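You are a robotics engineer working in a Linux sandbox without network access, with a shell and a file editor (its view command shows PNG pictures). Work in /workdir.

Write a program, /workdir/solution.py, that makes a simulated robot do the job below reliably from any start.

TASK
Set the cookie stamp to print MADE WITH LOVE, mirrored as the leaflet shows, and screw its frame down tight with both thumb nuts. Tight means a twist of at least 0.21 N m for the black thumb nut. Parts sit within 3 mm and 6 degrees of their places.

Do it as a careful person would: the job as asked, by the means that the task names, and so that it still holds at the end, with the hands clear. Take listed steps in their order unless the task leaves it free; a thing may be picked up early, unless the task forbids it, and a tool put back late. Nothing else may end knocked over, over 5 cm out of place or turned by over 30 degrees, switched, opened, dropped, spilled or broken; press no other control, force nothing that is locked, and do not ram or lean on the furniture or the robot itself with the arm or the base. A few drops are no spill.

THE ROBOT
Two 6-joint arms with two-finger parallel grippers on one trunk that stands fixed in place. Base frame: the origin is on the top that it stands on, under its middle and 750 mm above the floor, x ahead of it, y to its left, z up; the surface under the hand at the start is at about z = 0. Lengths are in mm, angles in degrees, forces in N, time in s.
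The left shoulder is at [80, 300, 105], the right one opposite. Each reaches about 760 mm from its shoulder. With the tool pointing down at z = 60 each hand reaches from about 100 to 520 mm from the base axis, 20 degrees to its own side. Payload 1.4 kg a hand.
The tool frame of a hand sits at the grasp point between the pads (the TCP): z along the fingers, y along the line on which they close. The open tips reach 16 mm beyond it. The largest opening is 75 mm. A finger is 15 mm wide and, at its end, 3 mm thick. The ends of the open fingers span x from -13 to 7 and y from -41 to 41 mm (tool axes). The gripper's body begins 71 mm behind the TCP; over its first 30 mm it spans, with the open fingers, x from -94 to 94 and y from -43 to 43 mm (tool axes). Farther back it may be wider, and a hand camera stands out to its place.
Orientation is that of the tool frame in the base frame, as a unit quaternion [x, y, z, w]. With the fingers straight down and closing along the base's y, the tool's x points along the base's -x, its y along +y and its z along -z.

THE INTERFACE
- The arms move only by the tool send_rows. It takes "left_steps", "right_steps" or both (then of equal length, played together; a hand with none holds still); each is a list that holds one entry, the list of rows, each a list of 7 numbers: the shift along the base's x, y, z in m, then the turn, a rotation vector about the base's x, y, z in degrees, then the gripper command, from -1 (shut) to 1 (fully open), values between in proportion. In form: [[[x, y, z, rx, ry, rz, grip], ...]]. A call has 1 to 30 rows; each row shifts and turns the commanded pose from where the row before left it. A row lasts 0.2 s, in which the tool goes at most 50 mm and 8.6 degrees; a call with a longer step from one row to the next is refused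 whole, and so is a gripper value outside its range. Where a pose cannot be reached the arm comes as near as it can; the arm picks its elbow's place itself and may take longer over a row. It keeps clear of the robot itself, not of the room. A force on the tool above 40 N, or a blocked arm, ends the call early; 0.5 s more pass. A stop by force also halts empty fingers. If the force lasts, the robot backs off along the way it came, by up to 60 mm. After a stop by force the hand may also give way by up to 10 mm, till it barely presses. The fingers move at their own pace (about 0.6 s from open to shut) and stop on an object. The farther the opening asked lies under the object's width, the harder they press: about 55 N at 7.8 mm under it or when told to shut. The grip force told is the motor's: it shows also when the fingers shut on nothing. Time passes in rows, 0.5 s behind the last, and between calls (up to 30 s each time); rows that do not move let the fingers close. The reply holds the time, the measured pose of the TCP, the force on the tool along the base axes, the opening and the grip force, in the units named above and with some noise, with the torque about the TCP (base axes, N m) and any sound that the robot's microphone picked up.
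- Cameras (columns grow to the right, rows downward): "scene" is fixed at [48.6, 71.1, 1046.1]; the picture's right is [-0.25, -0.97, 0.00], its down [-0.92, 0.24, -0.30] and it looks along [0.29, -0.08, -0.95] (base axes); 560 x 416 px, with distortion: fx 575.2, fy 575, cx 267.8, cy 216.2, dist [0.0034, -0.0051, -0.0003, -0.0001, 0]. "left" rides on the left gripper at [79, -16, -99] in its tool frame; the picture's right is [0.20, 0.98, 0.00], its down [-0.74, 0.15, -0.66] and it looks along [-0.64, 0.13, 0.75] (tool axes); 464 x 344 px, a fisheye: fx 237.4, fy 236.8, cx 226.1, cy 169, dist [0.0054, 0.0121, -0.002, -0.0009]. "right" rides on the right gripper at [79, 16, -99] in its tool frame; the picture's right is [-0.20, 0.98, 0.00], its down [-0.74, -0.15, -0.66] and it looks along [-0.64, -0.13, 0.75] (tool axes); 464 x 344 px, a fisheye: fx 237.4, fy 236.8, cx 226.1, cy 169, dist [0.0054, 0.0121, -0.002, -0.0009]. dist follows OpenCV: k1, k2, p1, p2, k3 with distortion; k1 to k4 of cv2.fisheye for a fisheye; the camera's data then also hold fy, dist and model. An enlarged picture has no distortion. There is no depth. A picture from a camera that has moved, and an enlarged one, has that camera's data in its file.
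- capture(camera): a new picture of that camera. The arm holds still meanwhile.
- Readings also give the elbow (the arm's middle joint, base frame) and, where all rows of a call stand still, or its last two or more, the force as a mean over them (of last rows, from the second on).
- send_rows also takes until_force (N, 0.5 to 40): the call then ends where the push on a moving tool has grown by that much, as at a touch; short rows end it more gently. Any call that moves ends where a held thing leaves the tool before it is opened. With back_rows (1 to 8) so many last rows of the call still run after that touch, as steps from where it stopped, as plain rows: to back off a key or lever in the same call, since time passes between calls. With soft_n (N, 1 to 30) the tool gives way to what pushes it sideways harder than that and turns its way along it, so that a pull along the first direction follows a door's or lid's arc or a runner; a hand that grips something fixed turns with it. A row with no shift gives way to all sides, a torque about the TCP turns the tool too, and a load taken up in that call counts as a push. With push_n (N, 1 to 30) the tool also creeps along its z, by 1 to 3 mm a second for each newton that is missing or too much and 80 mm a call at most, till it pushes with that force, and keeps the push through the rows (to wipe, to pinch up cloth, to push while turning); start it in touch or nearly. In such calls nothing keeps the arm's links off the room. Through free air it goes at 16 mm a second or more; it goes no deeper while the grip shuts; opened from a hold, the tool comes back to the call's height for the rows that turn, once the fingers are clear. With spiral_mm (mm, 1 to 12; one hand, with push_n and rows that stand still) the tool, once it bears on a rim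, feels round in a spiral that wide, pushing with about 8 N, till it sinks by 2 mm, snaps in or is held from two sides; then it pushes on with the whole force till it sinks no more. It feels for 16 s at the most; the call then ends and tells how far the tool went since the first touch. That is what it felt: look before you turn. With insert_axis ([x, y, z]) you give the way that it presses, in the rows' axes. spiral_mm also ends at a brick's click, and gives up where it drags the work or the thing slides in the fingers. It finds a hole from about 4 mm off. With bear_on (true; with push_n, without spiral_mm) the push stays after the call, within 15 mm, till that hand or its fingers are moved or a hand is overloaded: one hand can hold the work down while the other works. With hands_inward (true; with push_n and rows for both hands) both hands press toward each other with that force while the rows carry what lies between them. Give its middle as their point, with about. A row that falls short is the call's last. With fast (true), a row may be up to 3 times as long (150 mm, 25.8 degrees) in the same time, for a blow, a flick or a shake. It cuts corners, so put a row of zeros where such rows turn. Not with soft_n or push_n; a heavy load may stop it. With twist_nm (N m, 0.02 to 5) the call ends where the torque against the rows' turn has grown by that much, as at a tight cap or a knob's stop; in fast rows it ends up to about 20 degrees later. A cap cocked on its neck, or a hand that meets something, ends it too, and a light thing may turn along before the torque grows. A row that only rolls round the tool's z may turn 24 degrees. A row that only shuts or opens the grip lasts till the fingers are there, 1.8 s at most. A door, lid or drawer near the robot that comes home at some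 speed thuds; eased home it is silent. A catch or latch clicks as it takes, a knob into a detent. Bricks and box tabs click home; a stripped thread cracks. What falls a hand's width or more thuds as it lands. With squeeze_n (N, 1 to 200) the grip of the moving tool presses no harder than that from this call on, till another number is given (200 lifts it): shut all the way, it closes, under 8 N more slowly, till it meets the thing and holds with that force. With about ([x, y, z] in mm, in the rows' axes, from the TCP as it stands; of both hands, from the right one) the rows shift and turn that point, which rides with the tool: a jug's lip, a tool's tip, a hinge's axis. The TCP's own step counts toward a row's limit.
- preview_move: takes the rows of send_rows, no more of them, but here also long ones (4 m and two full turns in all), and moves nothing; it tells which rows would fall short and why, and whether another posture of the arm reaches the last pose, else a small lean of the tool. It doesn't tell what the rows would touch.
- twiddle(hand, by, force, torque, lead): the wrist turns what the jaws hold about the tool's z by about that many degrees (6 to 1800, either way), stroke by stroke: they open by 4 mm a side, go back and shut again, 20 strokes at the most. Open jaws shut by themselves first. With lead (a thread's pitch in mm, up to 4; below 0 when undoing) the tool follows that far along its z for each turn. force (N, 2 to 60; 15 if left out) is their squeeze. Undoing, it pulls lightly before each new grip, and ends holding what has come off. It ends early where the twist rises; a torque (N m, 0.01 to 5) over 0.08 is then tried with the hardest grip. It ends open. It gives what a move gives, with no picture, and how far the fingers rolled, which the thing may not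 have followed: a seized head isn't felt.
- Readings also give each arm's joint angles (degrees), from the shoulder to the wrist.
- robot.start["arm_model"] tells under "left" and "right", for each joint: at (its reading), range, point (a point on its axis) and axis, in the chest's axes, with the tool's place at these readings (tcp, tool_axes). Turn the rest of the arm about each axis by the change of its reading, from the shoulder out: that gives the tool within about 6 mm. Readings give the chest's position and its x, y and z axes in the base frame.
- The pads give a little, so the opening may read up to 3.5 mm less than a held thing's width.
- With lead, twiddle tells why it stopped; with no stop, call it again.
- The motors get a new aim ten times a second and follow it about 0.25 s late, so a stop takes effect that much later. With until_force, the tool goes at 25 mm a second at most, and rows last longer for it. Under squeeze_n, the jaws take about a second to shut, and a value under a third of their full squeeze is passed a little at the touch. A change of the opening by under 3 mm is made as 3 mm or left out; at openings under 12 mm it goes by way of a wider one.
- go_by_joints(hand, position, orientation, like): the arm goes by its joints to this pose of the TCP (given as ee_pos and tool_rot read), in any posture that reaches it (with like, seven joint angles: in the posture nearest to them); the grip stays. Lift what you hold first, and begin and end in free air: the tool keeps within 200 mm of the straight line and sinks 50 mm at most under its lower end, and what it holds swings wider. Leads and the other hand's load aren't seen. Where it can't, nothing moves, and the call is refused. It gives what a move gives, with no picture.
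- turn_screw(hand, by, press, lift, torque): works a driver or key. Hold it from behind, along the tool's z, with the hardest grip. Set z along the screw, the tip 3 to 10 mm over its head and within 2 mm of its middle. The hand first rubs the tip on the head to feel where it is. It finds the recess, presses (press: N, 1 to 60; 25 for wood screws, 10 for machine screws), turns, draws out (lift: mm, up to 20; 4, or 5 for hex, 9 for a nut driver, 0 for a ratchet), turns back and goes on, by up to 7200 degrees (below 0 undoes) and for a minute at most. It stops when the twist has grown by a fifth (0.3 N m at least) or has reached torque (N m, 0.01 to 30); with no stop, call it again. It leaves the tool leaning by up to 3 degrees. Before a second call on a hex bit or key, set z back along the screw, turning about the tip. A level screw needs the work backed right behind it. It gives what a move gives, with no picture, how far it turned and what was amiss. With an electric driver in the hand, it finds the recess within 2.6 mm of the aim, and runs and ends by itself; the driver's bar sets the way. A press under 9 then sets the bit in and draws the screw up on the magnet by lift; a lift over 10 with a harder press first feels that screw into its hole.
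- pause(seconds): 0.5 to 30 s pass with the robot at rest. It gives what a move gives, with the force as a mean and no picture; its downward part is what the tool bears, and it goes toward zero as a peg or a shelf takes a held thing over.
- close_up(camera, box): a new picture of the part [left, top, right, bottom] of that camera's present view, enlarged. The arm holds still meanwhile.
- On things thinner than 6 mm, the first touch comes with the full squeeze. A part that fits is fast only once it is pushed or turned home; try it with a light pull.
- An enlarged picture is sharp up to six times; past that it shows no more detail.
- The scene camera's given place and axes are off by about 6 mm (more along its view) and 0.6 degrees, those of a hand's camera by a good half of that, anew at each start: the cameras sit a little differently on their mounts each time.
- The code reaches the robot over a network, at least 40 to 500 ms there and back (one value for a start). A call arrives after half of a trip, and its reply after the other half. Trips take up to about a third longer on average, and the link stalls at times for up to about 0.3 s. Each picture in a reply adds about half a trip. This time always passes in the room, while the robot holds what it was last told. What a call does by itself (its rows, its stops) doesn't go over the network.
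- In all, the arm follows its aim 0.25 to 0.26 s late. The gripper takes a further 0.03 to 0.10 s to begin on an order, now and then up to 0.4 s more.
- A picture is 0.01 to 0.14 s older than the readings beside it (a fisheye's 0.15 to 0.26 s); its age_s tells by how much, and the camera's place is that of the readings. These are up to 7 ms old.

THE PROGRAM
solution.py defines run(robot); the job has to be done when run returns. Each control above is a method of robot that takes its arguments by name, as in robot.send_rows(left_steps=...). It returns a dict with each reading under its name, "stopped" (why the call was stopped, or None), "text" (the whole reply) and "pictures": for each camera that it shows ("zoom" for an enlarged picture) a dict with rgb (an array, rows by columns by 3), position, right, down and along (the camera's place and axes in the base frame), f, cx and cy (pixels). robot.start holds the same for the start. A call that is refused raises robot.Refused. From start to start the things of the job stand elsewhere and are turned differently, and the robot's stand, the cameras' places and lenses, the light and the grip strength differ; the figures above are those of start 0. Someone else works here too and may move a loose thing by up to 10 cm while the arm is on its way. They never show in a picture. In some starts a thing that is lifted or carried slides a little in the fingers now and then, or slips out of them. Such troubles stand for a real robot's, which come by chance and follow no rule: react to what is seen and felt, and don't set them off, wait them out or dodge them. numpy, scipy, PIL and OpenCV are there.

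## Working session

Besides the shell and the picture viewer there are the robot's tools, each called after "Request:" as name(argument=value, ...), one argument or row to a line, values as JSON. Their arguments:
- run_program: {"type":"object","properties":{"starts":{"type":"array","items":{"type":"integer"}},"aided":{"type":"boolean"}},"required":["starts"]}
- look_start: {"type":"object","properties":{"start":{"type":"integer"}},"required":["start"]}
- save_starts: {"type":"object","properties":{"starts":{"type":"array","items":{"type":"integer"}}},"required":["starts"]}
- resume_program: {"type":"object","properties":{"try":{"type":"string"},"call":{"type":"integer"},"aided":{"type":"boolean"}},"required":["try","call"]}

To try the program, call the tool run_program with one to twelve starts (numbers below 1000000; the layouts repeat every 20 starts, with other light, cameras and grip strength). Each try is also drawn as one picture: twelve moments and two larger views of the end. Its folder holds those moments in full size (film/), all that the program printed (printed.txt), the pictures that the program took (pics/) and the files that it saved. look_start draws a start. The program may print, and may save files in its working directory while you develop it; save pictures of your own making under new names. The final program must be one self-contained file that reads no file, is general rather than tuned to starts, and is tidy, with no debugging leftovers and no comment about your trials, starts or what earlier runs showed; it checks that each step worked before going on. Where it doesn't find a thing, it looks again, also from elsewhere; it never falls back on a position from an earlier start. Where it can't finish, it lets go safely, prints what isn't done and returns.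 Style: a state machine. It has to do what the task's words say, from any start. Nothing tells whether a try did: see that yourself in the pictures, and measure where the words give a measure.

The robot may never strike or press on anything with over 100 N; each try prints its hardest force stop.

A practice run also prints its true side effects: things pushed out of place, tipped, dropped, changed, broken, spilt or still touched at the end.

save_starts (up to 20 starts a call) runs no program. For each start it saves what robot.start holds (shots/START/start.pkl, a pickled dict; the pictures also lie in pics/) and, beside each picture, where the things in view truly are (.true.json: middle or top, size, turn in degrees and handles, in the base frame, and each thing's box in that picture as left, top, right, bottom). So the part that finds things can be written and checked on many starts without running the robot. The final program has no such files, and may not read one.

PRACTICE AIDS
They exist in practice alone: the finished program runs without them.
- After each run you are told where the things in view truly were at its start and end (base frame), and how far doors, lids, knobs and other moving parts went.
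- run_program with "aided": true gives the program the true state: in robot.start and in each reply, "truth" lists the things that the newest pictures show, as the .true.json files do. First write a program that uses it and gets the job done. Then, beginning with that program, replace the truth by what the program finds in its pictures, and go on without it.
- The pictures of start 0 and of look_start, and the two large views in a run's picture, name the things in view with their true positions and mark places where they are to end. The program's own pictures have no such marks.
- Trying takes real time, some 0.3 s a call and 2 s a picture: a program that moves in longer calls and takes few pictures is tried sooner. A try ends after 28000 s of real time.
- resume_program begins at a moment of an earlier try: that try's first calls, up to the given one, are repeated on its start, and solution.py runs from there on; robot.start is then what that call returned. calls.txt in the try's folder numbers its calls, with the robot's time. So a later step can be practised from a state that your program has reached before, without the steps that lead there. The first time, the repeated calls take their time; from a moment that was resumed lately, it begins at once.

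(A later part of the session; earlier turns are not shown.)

```bash
cd /workdir; cat src/80_survey.py src/85_handling.py
```

```text
# ----------------------------------------------------------------------------------------------
# Surveying the table
# ----------------------------------------------------------------------------------------------

TILE_SIDE = [(300, 110), (430, 60), (430, 320), (290, 340)]
FRAME_SIDE = [(290, -110), (430, -150), (430, -380), (280, -390)]


def overviews(place, spots, round_number=0):
    """Wide pictures of these spots; each round looks from somewhat else."""
    views = []
    for x, y in spots:
        point = np.array([x, y, 0.0]) + heading(110 * round_number) * 45 * (round_number > 0)
        place.visit(point, (270, 310), slants=(24,))
        views.append(place.look())
    return views


def sight_block(view, like, shape=BLOCK):
    """The block's pose in one picture, turned nearest to the given one; None unless it is clear."""
    along = [like @ shift(x, 0, 0) for x in (0, -21.5, 21.5)]
    fit = best_fit([view], shape, along, [20, 20, 20, 5, 5, 5], (8, 5, 3, 1.5, 0.8, 0.5), 0.88)
    if fit.support < 0.88:
        found = [nearest_turn(guess, like, 180) for guess in search_flat([view], Block.FIGURE, like[:3, 3], 260)]
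        guesses = [fit.pose @ shift(x, 0, 0) for x in (0, -21.5, 21.5)] + found
        fit = best_fit([view], shape, guesses, [20, 20, 20, 5, 5, 5], (8, 5, 3, 1.5, 0.8, 0.5), 0.88)
    return nearest_turn(fit.pose, like, 180) if fit.support > 0.8 and fit.count > 120 else None


def find_block(place, like):
    load = [apply(inv(like), hull) for thing in place.things if place.on_block(thing) for hull in thing.hulls]
    for round_number, spot in itertools.product(range(3), [like[:2, 3], (330, 60), (330, -180)]):
        view, = overviews(place, [spot], round_number)
        found = sight_block(view.masked(place.carried.hulls if place.carried else []), like, Block(load))
        if found is not None:
            return shift(*found[:2, 3], Block.HEIGHT) @ spin(yaw_of(found))
    raise Mishap("the block is not found")


def calibrate(place):
    """Looks at the block from many postures of each arm, and at the fingertips on the way."""
    block = find_block(place, shift(330, -60, Block.HEIGHT) @ spin(-90))
    sightings, mounts = [], {}
    for arm in sorted(place.arms, key=lambda arm: arm is not place.arm):
        place.use(arm)
        tips, own = [], []
        for angles in spread_out(list(arm.viewpoints(block[:3, 3], (170, 210, 260), place.tall)), 9):
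            arm.travel(angles, place.tall)
            if arm not in mounts:
                tips.append(arm.look(apply(arm.tool, FINGERTIPS)))
                tips[-1].camera, tips[-1].blockers = arm.read_mount, []
                if len(tips) > 1 and find_mount(arm, tips):
                    mounts[arm] = arm.mount.copy()
            view = arm.look(apply(block, prism(rectangle(130, 85), 0)))
            seen = sight_block(view, block)
            if seen is not None:
                own.append((arm, arm.angles + arm.play, inv(view.camera) @ seen))
        if arm not in mounts or len(own) < 5:
            raise Mishap(f"the {arm.side} arm could not be calibrated")
        sightings += own
        block = solve_offsets(sightings, mounts, block)
    place.things = [Thing(BLOCK, nearest_turn(block, spin(-90), 180))]


def note_flat(place, fit, shape):
    """Takes a found tray, board, leaflet or frame into what is known."""
    if fit.support > 0.3 and not place.one(shape):
        place.things.append(Thing(shape, fit.pose))


def open_spots(place, views, find_patches, tried):
    """Points of patches that are neither a known thing, nor print on the leaflet, nor looked at before."""
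    leaflet = place.one(LEAFLET)
    for view in views:
        for point in find_patches(place.unexplained(view), place.block.pose):
            through, across, _ = apply(inv(leaflet.pose), point) if leaflet else (-1, 0, 0)
            if (through < 0 or abs(across) > Leaflet.HALF_WIDTH + 5) and all(norm(point - other) > 9 for other in tried):
                yield point


def close_view(place, point, unlike=()):
    place.visit(point, (170, 200, 240), slants=(15, 30) if unlike else (15,), unlike=unlike)
    return place.look(point + prism(rectangle(26, 26), -14, 14))


def examine_tile(place, point):
    views = []
    for _ in range(3):
        views.append(place.unexplained(close_view(place, point, views)))
        tile = find_upright_tile(views[-1], point)
        if tile:
            return tile
    guesses = [guess for group in tile_guesses(views[0], point) for guess in group]
    fit = agreed_pose(views, TILES[None], guesses, [6, 6, 4, 6, 6, 12])
    if fit.support < 0.55:
        return None
    readings = [read_letter(view, fit.pose) for view in views if lean_of(fit.pose) < 45]
    return next(filter(None, readings), Thing(TILES[None], fit.pose))


def examine_nut(place, point):
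    views = []
    for _ in range(2):
        views.append(place.unexplained(close_view(place, point, views)))
    fit = agreed_pose(views, NUT, nut_guesses(point), [10, 10, 6, 10, 10, 20])
    return Thing(NUT, fit.pose) if fit.support > 0.45 else None


def examine_all(place, views, find_patches, examine, enough=lambda: False):
    """Has a close look at each patch in turn, the nearest first, till all are explained."""
    tried = []
    while not enough() and len(tried) < 40:
        points = list(open_spots(place, views, find_patches, tried))
        if not points:
            return
        tried.append(min(points, key=lambda point: norm(point - place.arm.tool[:3, 3])))
        thing = examine(place, tried[-1])
        if thing and all(norm(thing.middle - other.middle) > 12 for other in place.every(type(thing.shape))):
            place.things.append(thing)


def find_tiles(place, views):
    examine_all(place, views, pink_patches, examine_tile)


def find_nuts(place, views):
    examine_all(place, views, black_patches, examine_nut, lambda: len(place.every(NUT)) == 2)


def find_frame(place, views, centre):
    for guess in search_flat([place.unexplained(view) for view in views], Frame.FIGURE, np.r_[centre, 12.0], 330):
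        if place.one(FRAME) or guess[0, 3] > 560:
            continue
        place.visit(guess[:3, 3], (200, 240, 280))
        view = place.unexplained(place.look(Thing(FRAME, guess).surroundings(20)))
        guesses = [guess] + [other for height in (12, 38)
                             for other in search_flat([view], Frame.FIGURE, np.r_[guess[:2, 3], height], 110, 2)]
        fit = best_fit([view], FRAME, guesses, [15, 15, 10, 5, 5, 5], (6, 4, 2, 1, 0.6), 0.85)
        if fit.support > 0.68:
            note_flat(place, fit, FRAME)


def survey_tiles(place, round_number):
    """Looks for the tray, the leaflet and the tiles."""
    views = overviews(place, TILE_SIDE + FRAME_SIDE[:2] * (round_number > 0), round_number)
    masked = [place.unexplained(view).masked(place.block.hulls) for view in views]
    note_flat(place, find_flat(masked, TRAY, [TRAY.outline], (360, 240, TRAY.height), 330, TRAY.height), TRAY)
    tray = [hull for thing in place.every(TRAY) for hull in thing.hulls]
    note_flat(place, find_leaflet([view.masked(tray) for view in masked]), LEAFLET)
    find_tiles(place, views)


def survey_fittings(place, round_number):
    """Looks for the board, the frame and the thumb nuts."""
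    views = overviews(place, FRAME_SIDE + TILE_SIDE[:2] * (round_number > 0), round_number)
    masked = [place.unexplained(view).masked(place.block.hulls) for view in views]
    note_flat(place, find_flat(masked, BOARD, [BOARD.outline], (370, -330, BOARD.height), 300, BOARD.height), BOARD)
    find_frame(place, views if round_number else masked, (370, -260))
    find_nuts(place, views)


def inspect_block(place, things):
    """Measures things on the block from above, and forgets those that aren't seen from any side."""
    views = []
    while things and len(views) < 3:
        place.visit(place.block.pose[:3, 3], (200, 240), slants=(15, 30), unlike=views)
        place.measure_block()
        views.append(place.look())
        things = [thing for thing in things if not place.measure(thing, 1.5)]
    for thing in things:
        place.forget(thing)


# ----------------------------------------------------------------------------------------------
# Picking up, putting down and setting in
# ----------------------------------------------------------------------------------------------

RUN_UP = 15.0  # mm from which the hand comes down to a pose that it has to hit well


def reach(arm, tool):
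    angles = arm.angles_for(tool, -0.5)
    if angles is None:
        raise Mishap(f"the {arm.side} arm does not reach the pose")
    return angles


def hover(place, angles, rise):
    """Travels to so many mm above these angles and settles there."""
    arm = place.arm
    goal = arm.above(angles, rise)
    arm.travel(arm.above(goal, RUN_UP), place.tall)
    arm.settle(goal, RUN_UP)


def close_in(place, thing, stance):
    """Brings the open fingers around a thing, to the tool pose that stance gives for it.

    Returns the height from which they came down.
    """
    arm = place.arm
    rise = thing.points[:, 2].max() + 12 - apply(stance(), hand_points(arm.opening)[0])[:, 2].min()
    mapped = thing.pose
    for _ in range(3):
        before = thing.pose
        hover(place, reach(arm, stance()), rise)
        if place.on_block(thing):
            place.measure_block()
        if not place.measure(thing):
            place.forget(thing)
            raise Mishap(f"the {thing.shape.name} is not where it was")
        if apart(before, thing.pose) < 6:
            break
    if not place.on_block(thing):
        place.measure_neighbours(thing, mapped)
        place.check_room(stance()[:3, 3], 40)
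    if Planner(place, thing, []).hand_cost(arm, stance(), Grasp(None, arm.opening - 2 * JAW_ROOM, False), 0.5) == NEVER:
        raise Replan(f"the {thing.shape.name} needs another grasp")
    for attempt in range(5):
        arm.settle(reach(arm, stance()), rise)
        if norm(difference(arm.tool, stance())[:3]) < 1.6 + 0.4 * attempt:
            return rise
    raise Mishap(f"the fingers do not get around the {thing.shape.name}")


def pick_up(place, arm, thing, grasp):
    place.use(arm).opening = opening_for(grasp)
    rise = close_in(place, thing, lambda: thing.pose @ grasp.tool)
    arm.grip(0, thing.shape.SQUEEZE)
    if not 0.6 * grasp.width < arm.gap < grasp.width + 4:
        gap = arm.gap
        arm.grip(opening_for(grasp))
        raise Mishap(f"the fingers closed to {gap} mm on the {thing.shape.name}")
    slip = difference(thing.pose @ grasp.tool, arm.tool) * [1, 0, 1, 0, 1, 0]
    place.take(thing, grasp, inv(grasp.tool @ displacement(slip)))
    arm.lift(rise + 8)
    place.measure_held(afresh=True)


def let_go(place, rise):
    arm = place.arm
    place.carried.pose = arm.tool @ place.held
    arm.grip(max(opening_for(place.grasp), round(arm.gap + 2 * JAW_ROOM)))
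    place.take(None, None, None)
    arm.lift(rise)


def put_down(place, planner):
    """Puts the carried thing on a free spot of the table and has a look at how it came to lie."""
    arm, thing = place.arm, place.carried
    cost, tool, after = planner.put_down(arm, place.grasp, place.held)
    if cost == NEVER:
        raise Mishap(f"there is no way to put the {thing.shape.name} down")
    hover(place, reach(arm, tool), 26)
    place.check_room(after[:3, 3], 35)
    arm.settle(reach(arm, shift(0, 0, 4) @ tool), 22)
    arm.touch_down(place.held[:3, 3], (tool @ place.held)[2, 3] - 3)
    let_go(place, 28)
    thing.pose = after
    if lean_of(planner.start) < 30 and place.measure(thing):
        return
    place.forget(thing)
    examine = {Tile: examine_tile, Nut: examine_nut}.get(type(thing.shape))
    found = examine and examine(place, thing.middle)
    if not found:
        raise Mishap(f"the {thing.shape.name} is not where it was put")
    place.things.append(found)


def set_down_blindly(place, planner):
    """Lets the carried thing go just above a free spot, however it may sit in the fingers."""
    arm, thing = place.arm, place.carried
    spot = planner.spots[0]
    yaws = bearing(spot[:2] - arm.chain.foot) + np.array([90, -90, 45, -45, 0])
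    tools = [pinch(spot + [0, 0, 22], yaw, 0, 0) for yaw in yaws]
    hover(place, reach(arm, min(tools, key=lambda tool: planner.hand_cost(arm, tool, place.grasp))), 15)
    arm.touch_down([0, 0, Fingers.TIP], 8)
    let_go(place, 28)
    place.forget(thing)


def line_up(place, seat, entry, rise):
    """Brings the carried thing over its seat, which is given in the block's axes.

    It enters so many mm above the seat. Only the shoulder has to turn from here to there, so the
    other joints, which can't make small moves, stay as they are.
    """
    arm = place.arm

    def gate():
        return place.block.pose @ shift(0, 0, entry) @ seat

    def entering(angles, height=0.0):
        return arm.swung(angles, place.held[:3, 3], gate()[2, 3] + height)

    hover(place, reach(arm, gate() @ inv(place.held)), rise)
    for attempt in range(8):
        place.measure_held(afresh=attempt == 0)
        place.measure_block()
        landing = arm.tool_at(entering(arm.angles + arm.play)) @ place.held
        probes = np.vstack(place.carried.shape.solids)
        miss = norm((apply(landing, probes) - apply(gate(), probes))[:, :2], axis=1).max()
        if attempt > 0 and miss < 0.85 + 0.15 * attempt:
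            return
        arm.settle(entering(reach(arm, gate() @ inv(place.held)), 7), RUN_UP)
    raise Mishap(f"the {place.carried.shape.name} could not be lined up")


def set_in(place, seat):
    """Lowers the carried thing into its seat, and lets go only once it has sunk in."""
    arm, thing = place.arm, place.carried
    entry, rise, inside, home = thing.shape.WAY_IN
    for _ in range(4):
        line_up(place, seat, entry, rise)
        floor = (place.block.pose @ seat)[2, 3]
        if arm.touch_down(place.held[:3, 3], floor + inside - 5) < floor + inside:
            break
    else:
        raise Mishap(f"the {thing.shape.name} does not go in")
    if home < inside - 6:
        arm.follow(arm.steps(arm.angles, reach(arm, place.block.pose @ seat @ inv(place.held)), 2))
    let_go(place, 26)
    thing.pose = place.block.pose @ shift(0, 0, home) @ seat
    place.measure_block()
    if not place.measure(thing, 2.0):
        place.forget(thing)
        raise Mishap(f"the {thing.shape.name} is not seen in its place")


# ----------------------------------------------------------------------------------------------
# Screwing a thumb nut down, stroke by stroke
# ----------------------------------------------------------------------------------------------


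class Screwing:
    OPENING = 40
    SNUG, TIGHT = 0.15, 0.36  # N m beyond the joints' friction; 0.21 is asked for

    def __init__(self, place, nut):
        self.place, self.nut = place, nut
        _, self.arm, self.tilt, self.first, self.last = min(self.ranges(), key=lambda choice: choice[0], default=[None] * 5)
        if not self.arm:
            raise Mishap("no hand has room to turn the thumb nut")

    @property
    def height(self):
        """Of the nut's hub above the frame."""
        return apply(inv(self.place.block.pose), self.nut.pose[:3, 3])[2] - Frame.THICKNESS - Nut.HEIGHT

    def tool(self, yaw, tilt, sunk=0.0):
        return shift(*self.nut.pose[:3, 3]) @ pinch((0, 0, -4 - sunk), yaw, tilt, 4.5)

    def ranges(self):
        """Cost, arm, tilt, first and last yaw of each range through which a hand can turn the nut."""
        planner, wide = Planner(self.place, self.nut, []), Grasp(None, self.OPENING - 2 * JAW_ROOM, False)
        for arm, tilt in itertools.product(self.place.arms, (0, -10, -20, 10)):
            costs = [max(planner.hand_cost(arm, self.tool(-yaw, tilt, sunk), wide, 3) for sunk in (0, self.height))
                     for yaw in range(0, 360, 10)]
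            for start, span in itertools.product(range(36), (60, 120, 180)):
                stretch = np.take(costs, range(start, start + span // 10 + 2), mode="wrap")
                if stretch.max() < NEVER:
                    yield stretch.mean() + 4000 / span, arm, tilt, -10 * start - 5, -10 * start - 5 - span

    def start_yaw(self):
        """The first yaw in the range at which the fingers meet two hollows of the knob."""
        return self.first + wrap(yaw_of(self.nut.pose) - self.first + 25, 60) - 25

    def stance(self):
        return self.tool(self.start_yaw(), self.tilt)

    def turn_nut(self, by, step, squeeze, **options):
        """Grips the nut, turns it and opens again. Tells whether the torque asked for came up."""
        arm = self.arm
        axis = apply(inv(arm.tool), self.nut.pose[:3, 3]) * [1, 0, 1]
        arm.grip(0, squeeze)
        if abs(arm.gap - Nut.WIDTH) > 4:
            raise Mishap("the fingers missed the thumb nut")
        start, centre, reached = arm.tool, apply(arm.tool, axis), False
        try:
            arm.follow([reach(arm, shift(*centre - [0, 0, 2]) @ spin(-angle) @ shift(*-centre) @ start)
                        for angle in np.linspace(0, by, math.ceil(by / step) + 1)[1:]], rest=1, **options)
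        except Twisted:
            reached = True
        turned = wrap(yaw_of(start) - yaw_of(arm.tool) - 90) + 90
        self.nut.pose = self.nut.pose @ spin(-turned)
        arm.ease()
        arm.grip(self.OPENING)
        return reached, turned

    def go_back(self, yaw):
        """Takes the open fingers from this yaw back around the nut, and looks at it."""
        arm, place, goal = self.arm, self.place, self.start_yaw()
        arm.follow([reach(arm, self.tool(angle, self.tilt))
                    for angle in np.linspace(yaw, goal, math.ceil(abs(goal - yaw) / 7.5) + 2)[1:]], rest=1)
        place.measure_block()
        if not place.measure(self.nut, 2.0) or norm(difference(arm.tool, self.stance())[:3]) > 4:
            close_in(place, self.nut, self.stance)

    def run(self):
        self.place.use(self.arm).opening = self.OPENING
        close_in(self.place, self.nut, self.stance)
        snug, push, turns = False, 8, 0.0
        for _ in range(70):
            yaw = self.start_yaw()
            if snug and yaw - self.last > 36:
                tight, turned = self.turn_nut(36, 1.3, 200, twist_nm=self.TIGHT, push_n=push)
                if tight:
                    self.arm.lift(26)
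                    return
                push = min(20, push + 6)
            else:
                reached, turned = self.turn_nut(yaw - self.last, 7.5, 8, twist_nm=self.SNUG)
                snug = reached and self.height < 2.5
            self.go_back(yaw - turned)
            turns += turned / 360
            if turns > 16 or (turns > 5 and self.height > 5):
                break
        raise Mishap("the thumb nut does not get tight")
```

```bash
cd /workdir; cat src/90_job.py; cat dev/hook.py; cat dev/x6.py; cat dev/t_black.py
```

```text
# ----------------------------------------------------------------------------------------------
# The job as a state machine: each state is a method that returns the next one
# ----------------------------------------------------------------------------------------------

# As the leaflet shows it from above: mirrored, top row first, and an M upside down for the W.
PRINT = "EDAM" "HTIW" "EVOL"
TILE_SEATS = [(letter.replace("W", "M"), shift(x, y, -Block.POCKET_DEPTH) @ spin(180 * (letter == "W")))
              for letter, (x, y) in zip(PRINT, Block.POCKETS)]
FRAME_SEAT = shift(0, 0, Frame.THICKNESS)
NUT_SEATS = [shift(x, 0, Frame.THICKNESS + Nut.HEIGHT) for x in (-Block.STUD_X, Block.STUD_X)]


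class Job:
    MOST_SETBACKS, MOST_SURVEYS, MOST_ERRANDS = 40, 8, 90

    def __init__(self, robot):
        self.robot, self.place = robot, Workplace(robot)
        self.errand = None  # the thing to move, and the seats in the block's axes that would do for it
        self.tight = set()  # the thumb nuts that are screwed down
        self.proofread_done = False
        self.counts = Counter()

    def run(self):
        state = self.calibrate
        while state:
            try:
                state = state()
            except (Mishap, self.robot.Refused) as trouble:
                print(f"Setback: {trouble}.")
                self.counts["setbacks"] += 1
                if self.counts["setbacks"] > self.MOST_SETBACKS:
                    state = self.finish
                else:
                    state = self.choose if isinstance(trouble, Replan) else self.recover

    # What is done so far

    def sits(self, thing, seat, above=0.0):
        """Whether a thing is in that seat, or straight above it by at most so many mm."""
        target = nearest_turn(self.place.block.pose @ seat, thing.pose, thing.shape.SYMMETRY)
        error = difference(target, thing.pose)
        error[2] -= np.clip(error[2], 0, above)
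        askew = norm(error[3:5]) / 1.5 if thing.shape is NUT else norm(error[3:])
        return thing is not self.place.carried and norm(error[:3]) < 3.2 and askew < 6

    def seated_tiles(self):
        return {index: tile for index, (letter, seat) in enumerate(TILE_SEATS)
                for tile in self.place.every(TILES[letter]) if self.sits(tile, seat)}

    def frame_seated(self):
        return any(self.sits(frame, FRAME_SEAT) for frame in self.place.every(FRAME))

    def started_nuts(self):
        return {index: nut for index, seat in enumerate(NUT_SEATS)
                for nut in self.place.every(NUT) if self.sits(nut, seat, above=8)}

    def left_to_do(self):
        if not self.place.block:
            return ["the whole job"]
        seated = self.seated_tiles()
        nuts = sum(nut in self.tight for nut in self.started_nuts().values())
        return ([f"tile {letter} in row {index // 4 + 1}" for index, letter in enumerate(PRINT) if index not in seated]
                + ["the frame"] * (not self.frame_seated()) + ["a thumb nut"] * (2 - nuts))

    # States that lead through the job

    def calibrate(self):
        calibrate(self.place)
        return self.survey

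    def survey(self):
        survey_tiles(self.place, 0)
        survey_fittings(self.place, 0)
        return self.choose

    def choose(self):
        if self.counts["errands"] > self.MOST_ERRANDS:
            return self.finish
        if len(self.seated_tiles()) < len(TILE_SEATS):
            self.proofread_done = False
            return self.choose_tile
        if not self.proofread_done:
            return self.proofread
        if not self.frame_seated():
            return self.choose_frame
        if any(nut not in self.tight for nut in self.started_nuts().values()):
            return self.screw
        return self.choose_nut if len(self.started_nuts()) < len(NUT_SEATS) else self.check

    def choose_tile(self):
        """Takes on a tile of the first row that isn't full, or one that has to be turned or moved first."""
        place, seated = self.place, self.seated_tiles()
        loose = [tile for tile in place.every(Tile) if tile not in seated.values()]
        row = min(index // 4 for index in range(len(TILE_SEATS)) if index not in seated)
        wanted = [TILE_SEATS[index] for index in range(4 * row, 4 * row + 4) if index not in seated]
        errands = [(tile, [seat @ spin(yaw) for yaw in range(0, 360, tile.shape.SYMMETRY)])
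                   for letter, seat in wanted for tile in loose if tile.shape.letter == letter]
        in_the_way = [tile for tile in loose if tile.shape.letter in set(PRINT)
                      and any(0 < apart(tile.pose, other.pose) < 45 for other, _ in errands)]
        errands += [(tile, []) for tile in loose if tile.shape.letter is None or place.on_block(tile)]
        errands.sort(key=lambda errand: not place.on_block(errand[0]))
        return self.take_on(errands + [(tile, []) for tile in in_the_way]) or self.search_tiles

    def proofread(self):
        if not self.frame_seated():
            inspect_block(self.place, list(self.seated_tiles().values()))
        self.proofread_done = True
        return self.choose

    def choose_frame(self):
        errands = [(frame, [FRAME_SEAT, FRAME_SEAT @ spin(180)]) for frame in self.place.every(FRAME)]
        return self.take_on(errands) or self.search_fittings

    def choose_nut(self):
        started = self.started_nuts()
        seats = [seat @ spin(yaw) for index, seat in enumerate(NUT_SEATS) if index not in started
                 for yaw in range(0, 360, 30)]
        errands = [(nut, seats) for nut in self.place.every(NUT) if nut not in started.values()]
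        return self.take_on(errands) or self.search_fittings

    def planner(self):
        thing, seats = self.errand
        return Planner(self.place, thing, [self.place.block.pose @ seat for seat in seats])

    def take_on(self, errands):
        """Picks up the thing of the first errand that can be done."""
        for self.errand in errands:
            cost, arm, grasp = self.planner().pick()
            if cost < NEVER:
                self.counts["errands"] += 1
                self.counts["fumbles"] = 0
                pick_up(self.place, arm, self.errand[0], grasp)
                return self.carry
        return None

    def carry(self):
        place, planner = self.place, self.planner()
        thing = place.carried
        cost, target = planner.insertion_at(place.arm, place.grasp, place.held)
        if cost == NEVER:
            return self.put_aside
        seat = inv(place.block.pose) @ target
        set_in(place, seat)
        if not self.sits(thing, seat, above=8 * (thing.shape is NUT)):
            raise Mishap(f"the {thing.shape.name} does not sit right")
        print(f"The {thing.shape.name} is on the block.")
        return self.choose

    def put_aside(self):
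        put_down(self.place, self.planner())
        return self.choose

    def screw(self):
        nut = next(nut for nut in self.started_nuts().values() if nut not in self.tight)
        Screwing(self.place, nut).run()
        self.tight.add(nut)
        print("The thumb nut is tight.")
        return self.choose

    def check(self):
        inspect_block(self.place, [*self.place.every(FRAME), *self.place.every(NUT)])
        return self.choose if self.left_to_do() else self.finish

    def finish(self):
        """Lets go of what is still held, takes the hands away and tells how far the job got."""
        for step in (self.put_aside, self.release, *(partial(self.place.park, arm) for arm in self.place.arms)):
            if self.place.carried or step != self.put_aside:
                with contextlib.suppress(Mishap, self.robot.Refused):
                    step()
        left = self.left_to_do()
        print(f"Not done: {', '.join(left)}." if left else "The stamp is set and screwed down.")

    # States that deal with setbacks

    def recover(self):
        place = self.place
        if not place.block:
            return self.calibrate
        if place.carried:
            place.arm.grip(0, place.carried.shape.SQUEEZE)
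            if place.arm.gap > 1.2:
                self.counts["fumbles"] += 1
                return self.refind_block if self.counts["fumbles"] < 2 else self.put_aside if self.counts["fumbles"] < 4 else self.release
            print(f"The {place.carried.shape.name} has slipped out of the fingers.")
            place.forget(place.carried)
            place.take(None, None, None)
        return self.release

    def release(self):
        """Opens the fingers; a thing that is still in them is first brought down to a free spot."""
        place = self.place
        if place.carried:
            set_down_blindly(place, self.planner())
        elif place.arm and place.arm.opening == 0:
            place.arm.grip(Screwing.OPENING)
        return self.look_again

    def refind_block(self):
        self.place.move_block(find_block(self.place, self.place.block.pose))
        return self.carry

    def look_again(self):
        """Looks for what has moved or fallen, where the hand is and on the block."""
        place = self.place
        spot = place.arm.tool[:2, 3]
        place.move_block(find_block(place, place.block.pose))
        views = overviews(place, [spot, place.block.pose[:2, 3]])
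        find_frame(place, views, spot)
        find_tiles(place, views)
        find_nuts(place, views)
        return self.choose

    def search_tiles(self):
        for tile in set(self.place.every(Tile)) - set(self.seated_tiles().values()):
            self.place.forget(tile)
        return self.search(survey_tiles)

    def search_fittings(self):
        for thing in self.place.every(FRAME) + self.place.every(NUT):
            if not self.place.on_block(thing):
                self.place.forget(thing)
        return self.search(survey_fittings)

    def search(self, survey):
        self.counts["surveys"] += 1
        if self.counts["surveys"] > self.MOST_SURVEYS:
            return self.finish
        survey(self.place, self.counts["surveys"])
        return self.choose


def run(robot):
    Job(robot).run()
# ---- development hooks ----
import pickle,time,os,traceback,builtins
np.set_printoptions(precision=1,suppress=True,linewidth=200)
LOG=open('log.txt','w',buffering=1);T={'t':0,'n':0};VIEWS=[]
def log(*a): builtins.print(f"[{T['t']:.0f}s c{T['n']}]",*a,file=LOG)
def print(*a): log('>>',*a);builtins.print(f"{T['t']:.0f}",*a)
def dump(v): 
    d=dict(v.__dict__);d['rgb']=v.rgb.clip(0,255).astype(np.uint8);return d
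def wrapf(owner,name,after):
    g=globals() if owner is None else None
    f=g[name] if g else getattr(owner,name)
    def w(*a,**k):
        r=f(*a,**k);after(r,*a,**k);return r
    if g: g[name]=w
    else: setattr(owner,name,w)
def _call(r,arm,control,*a,**k):
    T['t']=r['time'];T['n']+=1
    extra=[l for l in r['text'].split('\n') if l.strip() and ':' not in l[:24] and 'joints allow' not in l]
    if r['stopped'] or extra or control!='send_rows': log('  call',control,r['stopped'],extra)
wrapf(Arm,'call',_call)
def _look(v,*a,**k): T['n']+=1
wrapf(Arm,'look',_look)
os.makedirs('fits',exist_ok=True);NF=[0]
def _best(f,views,shape,*a,**k):
    NF[0]+=1;pickle.dump(([dump(v) for v in views],getattr(shape,'name','fingers'),getattr(shape,'foot_label',1),f.pose,a,k),open(f'fits/{NF[0]}.pkl','wb'))
    log(f'    fit#{NF[0]}',getattr(shape,'name','fingers'),f'{f.support:.2f}/{f.count}',f.pose[:3,3],f'yaw {yaw_of(f.pose):.1f} lean {lean_of(f.pose):.1f}')
wrapf(None,'best_fit',_best);wrapf(None,'agreed_pose',_best)
def _settle(r,arm,goal,rise): log('    settle',arm.side,difference(arm.tool_at(goal),arm.tool),'F',np.array(arm.reply[arm.side+'_wrist_force']))
wrapf(Arm,'settle',_settle)
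wrapf(Arm,'grip',lambda r,arm,*a:log('    grip',a,arm.gap,'tool',arm.tool[:3,3],'F',np.array(arm.reply[arm.side+'_wrist_force'])))
wrapf(Workplace,'measure_held',lambda r,p,**k:log('    held vs grasp',difference(np.eye(4),p.held@p.grasp.tool@np.eye(4)) if 0 else np.r_[(p.held-inv(p.grasp.tool))[:3,3],rotation_vector(p.held@p.grasp.tool)]))
def _cal(r,p):
    for a in p.arms: log(a.side,'offsets',a.offsets,a.tool_offset[:3,3],difference(a.read_mount,a.mount))
    log('block',p.block.pose[:3,3],yaw_of(p.block.pose))
wrapf(None,'calibrate',_cal)
def _sv(r,p,*a): log('things',*[f"{t.shape.name[:8]}{t.middle.round().astype(int).tolist()}{'' if lean_of(t.pose)<5 else round(lean_of(t.pose))}" for t in p.things])
wrapf(None,'survey_fittings',_sv);wrapf(Job,'look_again',lambda r,j:_sv(r,j.place));wrapf(Job,'search_tiles',lambda r,j:_sv(r,j.place))
def _ov(vs,*a): NF[0]+=1;pickle.dump(([dump(v) for v in vs],None,1,None,(),{}),open(f'fits/{NF[0]}.pkl','wb'));log('overviews #',NF[0])
wrapf(None,'overviews',_ov)
wrapf(Planner,'pick',lambda r,p:log('PICK',p.thing.shape.name,p.start[:3,3],'%.0f'%r[0],r[1] and r[1].side,r[2] and (r[2].width,(p.start@r[2].tool)[:3,2].round(2).tolist()),f'cpu {time.process_time():.0f}'))
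_sits=Job.sits
def _carry(r,job):
    t,seats=job.errand
    if seats and job.place.on_block(t): log('  RESULT',t.shape.name,min((difference(job.place.block.pose@s,t.pose) for s in seats),key=norm))
wrapf(Job,'carry',_carry)
def _lu(r,place,seat,entry,*a):
    arm=place.arm;G=place.block.pose@shift(0,0,entry)@seat
    log('    lined up',difference(G,arm.tool_at(arm.swung(arm.angles+arm.play,place.held[:3,3],G[2,3]))@place.held))
wrapf(None,'line_up',_lu)
wrapf(Arm,'touch_down',lambda r,arm,pt,h:log('    touch_down above aim %.1f'%(r-h)))
_ease=Arm.ease
def ease(arm): arm.FT=(arm.reply[arm.side+'_wrist_force'],arm.reply[arm.side+'_ft_torque']);_ease(arm)
Arm.ease=ease
wrapf(Screwing,'turn_nut',lambda r,s,by,*a,**k:log('  STROKE %.0f of %.0f'%(r[1],by),r[0],'h %.1f'%s.height,k,*s.arm.FT,'block %.1f'%yaw_of(s.place.block.pose),s.place.block.pose[:2,3]))
wrapf(Screwing,'__init__',lambda r,s,*a:log('SCREW',s.arm.side,s.tilt,s.first,s.last))
def save_state(job,tag):
    p=job.place
    pickle.dump(dict(arms=[{k:v for k,v in a.__dict__.items() if k not in('robot','reply','chain')} for a in p.arms],chains=[a.chain.__dict__ for a in p.arms],arm=p.arms.index(p.arm),things=[(t.shape.name,t.pose) for t in p.things]),open(f'state_{tag}.pkl','wb'))
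SHAPES={s.name:s for s in[BLOCK,FRAME,NUT,LEAFLET,TRAY,BOARD,*TILES.values()]}
def load_state(robot,fn):
    d=pickle.load(open(fn,'rb'));job=Job.__new__(Job);real=robot.start
    class R0: start=pickle.load(open('/workdir/shots/0/start.pkl','rb'))
    job.__init__(R0);job.robot=robot;p=job.place
    for a,s,c in zip(p.arms,d['arms'],d['chains']): a.__dict__.update(s);a.robot=robot;a.chain.__dict__.update(c)
    p.arm=p.arms[d['arm']];p.things=[Thing(SHAPES[n],P) for n,P in d['things']];return job
_choose=Job.choose
def _ch(job):
    if not job.place.carried: save_state(job,T['n']);log('STATE',T['n'])
    return _choose(job)
Job.choose=_ch
class Tap:
    def __init__(s,robot): s.r=robot;s.start=robot.start;s.Refused=robot.Refused;s.f=open('trace.pkl','wb');s.put('start',{},robot.start)
    def put(s,n,k,r): pickle.dump((n,k,{a:b for a,b in r.items() if a!='pictures'}),s.f);s.f.flush()
    def __getattr__(s,n):
        def w(**k):
            r=getattr(s.r,n)(**k);s.put(n,k,r);return r
        return w
MAIN=[run]
def run(robot):
    try: MAIN[0](Tap(robot))
    except Exception: log(traceback.format_exc());raise
    finally: log('END cpu',time.process_time())
def jac(arm,q,point):
    T=arm.tool_at(q);J=[]
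    for i in range(6):
        U=arm.tool_at(q+np.eye(6)[i]*.01)
        J.append(np.r_[(apply(U,point)-apply(T,point))/1000,np.radians(rotation_vector(U@inv(T)))]/np.radians(.01))
    return np.array(J).T
def x6(robot):
    p=Workplace(robot);K=np.array([80,80,80,10,10,10.])
    for arm,spot in((p.right,(430,-160)),(p.left,(170,40))):
        p.use(arm);arm.grip(0)
        yaw=bearing(np.array(spot)-arm.chain.foot)+90
        q=reach(arm,pinch((*spot,25),yaw,0,0));arm.travel(q,p.tall)
        arm.follow(arm.steps(arm.angles,reach(arm,pinch((*spot,-14),yaw,0,0)),3));arm.ease()
        q0=arm.angles.copy();J=jac(arm,q0,[0,0,16]);log('q0',q0,arm.tool[:3,3])
        def go(w):
            d=np.degrees(J.T@np.array(w,float)/K)
            arm.send([q0+d]*5);r=arm.reply
            W=np.r_[r[arm.side+'_wrist_force'],r[arm.side+'_ft_torque']]
            log(w,'lag',q0+d-arm.angles,'dq',arm.angles-q0,'F',W[:3],'tau',(jac(arm,arm.angles,[0,0,0]).T@W).round(2).tolist())
        for F in(4,8,12,16,20): go([0,0,-F,0,0,0])
        for fx,fy in((4,0),(-4,0),(0,4),(0,-4)): go([fx,fy,-20,0,0,0])
        go([0,0,-8,0,0,0]);go([0,0,0,0,0,0])
        arm.lift(40)
MAIN[0]=x6
import sys; sys.path.insert(0,'/workdir/dev')
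from show import *
from t_plan import truth_of
import re,os
def black_spots(view):
    step, half = 2.0, 280
    centre = view.on_level(view.middle, 15)
    plan, known = view.from_above(np.log(view.rgb + 10), centre, half, step)
    bright = np.where(known, plan.max(axis=2), np.nan).astype(np.float32)
    core = cv2.dilate(cv2.blur(np.nan_to_num(bright + np.ptp(plan, axis=2)*.5, nan=9), (3, 3)), cv2.getStructuringElement(cv2.MORPH_ELLIPSE, (7, 7)))
    soft = cv2.blur(np.nan_to_num(bright, nan=50), (3, 3))
    around = np.sort([np.roll(soft, np.round(o).astype(int), (0, 1)) for o in circle(26 / step, corners=10)], axis=0)
    score = np.where(around[5]<9, around[1] - core, 0).astype(np.float32)
    peaks = np.argwhere((score == cv2.dilate(score, np.ones((13, 13), np.uint8))) & (score > 0.05))
    return [(score[v, u], centre + [u * step - half, v * step - half, 0]) for v, u in peaks]
for run in sorted(glob.glob('/workdir/runs/01[2-6]_*')):
    if not os.path.exists(run+'/log.txt'): continue
    ns=re.findall(r'overviews # (\d+)',open(run+'/log.txt').read());k=int(run.split('start')[1])
    if len(ns)<3: continue
    nuts=[np.array(t['centre']) for t in truth_of(k) if 'nut' in t['name']];blk=[np.array(t['centre']) for t in truth_of(k) if 'block' in t['name']][0]
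    views=load_fit(os.path.basename(run),ns[2])[0];found=[]
    for v in views:
        found+=[(s,p) for s,p in black_spots(v) if 120<p[0]<640 and abs(p[1])<620 and norm((p-blk)[:2])>75 and v.eye[2]-p[2]>.45*norm(v.eye-p)]
    found.sort(key=lambda x:-x[0]);out=[];seen=[]
    for s,p in found:
        if any(norm(p-o)<20 for o in seen): continue
        seen.append(p);d=min(norm((p-n)[:2]) for n in nuts)
        out.append(f'[{s:.2f} {d:.0f}mm]' if d<25 else f'{s:.2f}({p[0]:.0f},{p[1]:.0f})')
    print(run[-11:],len(out),*out[:7])
```

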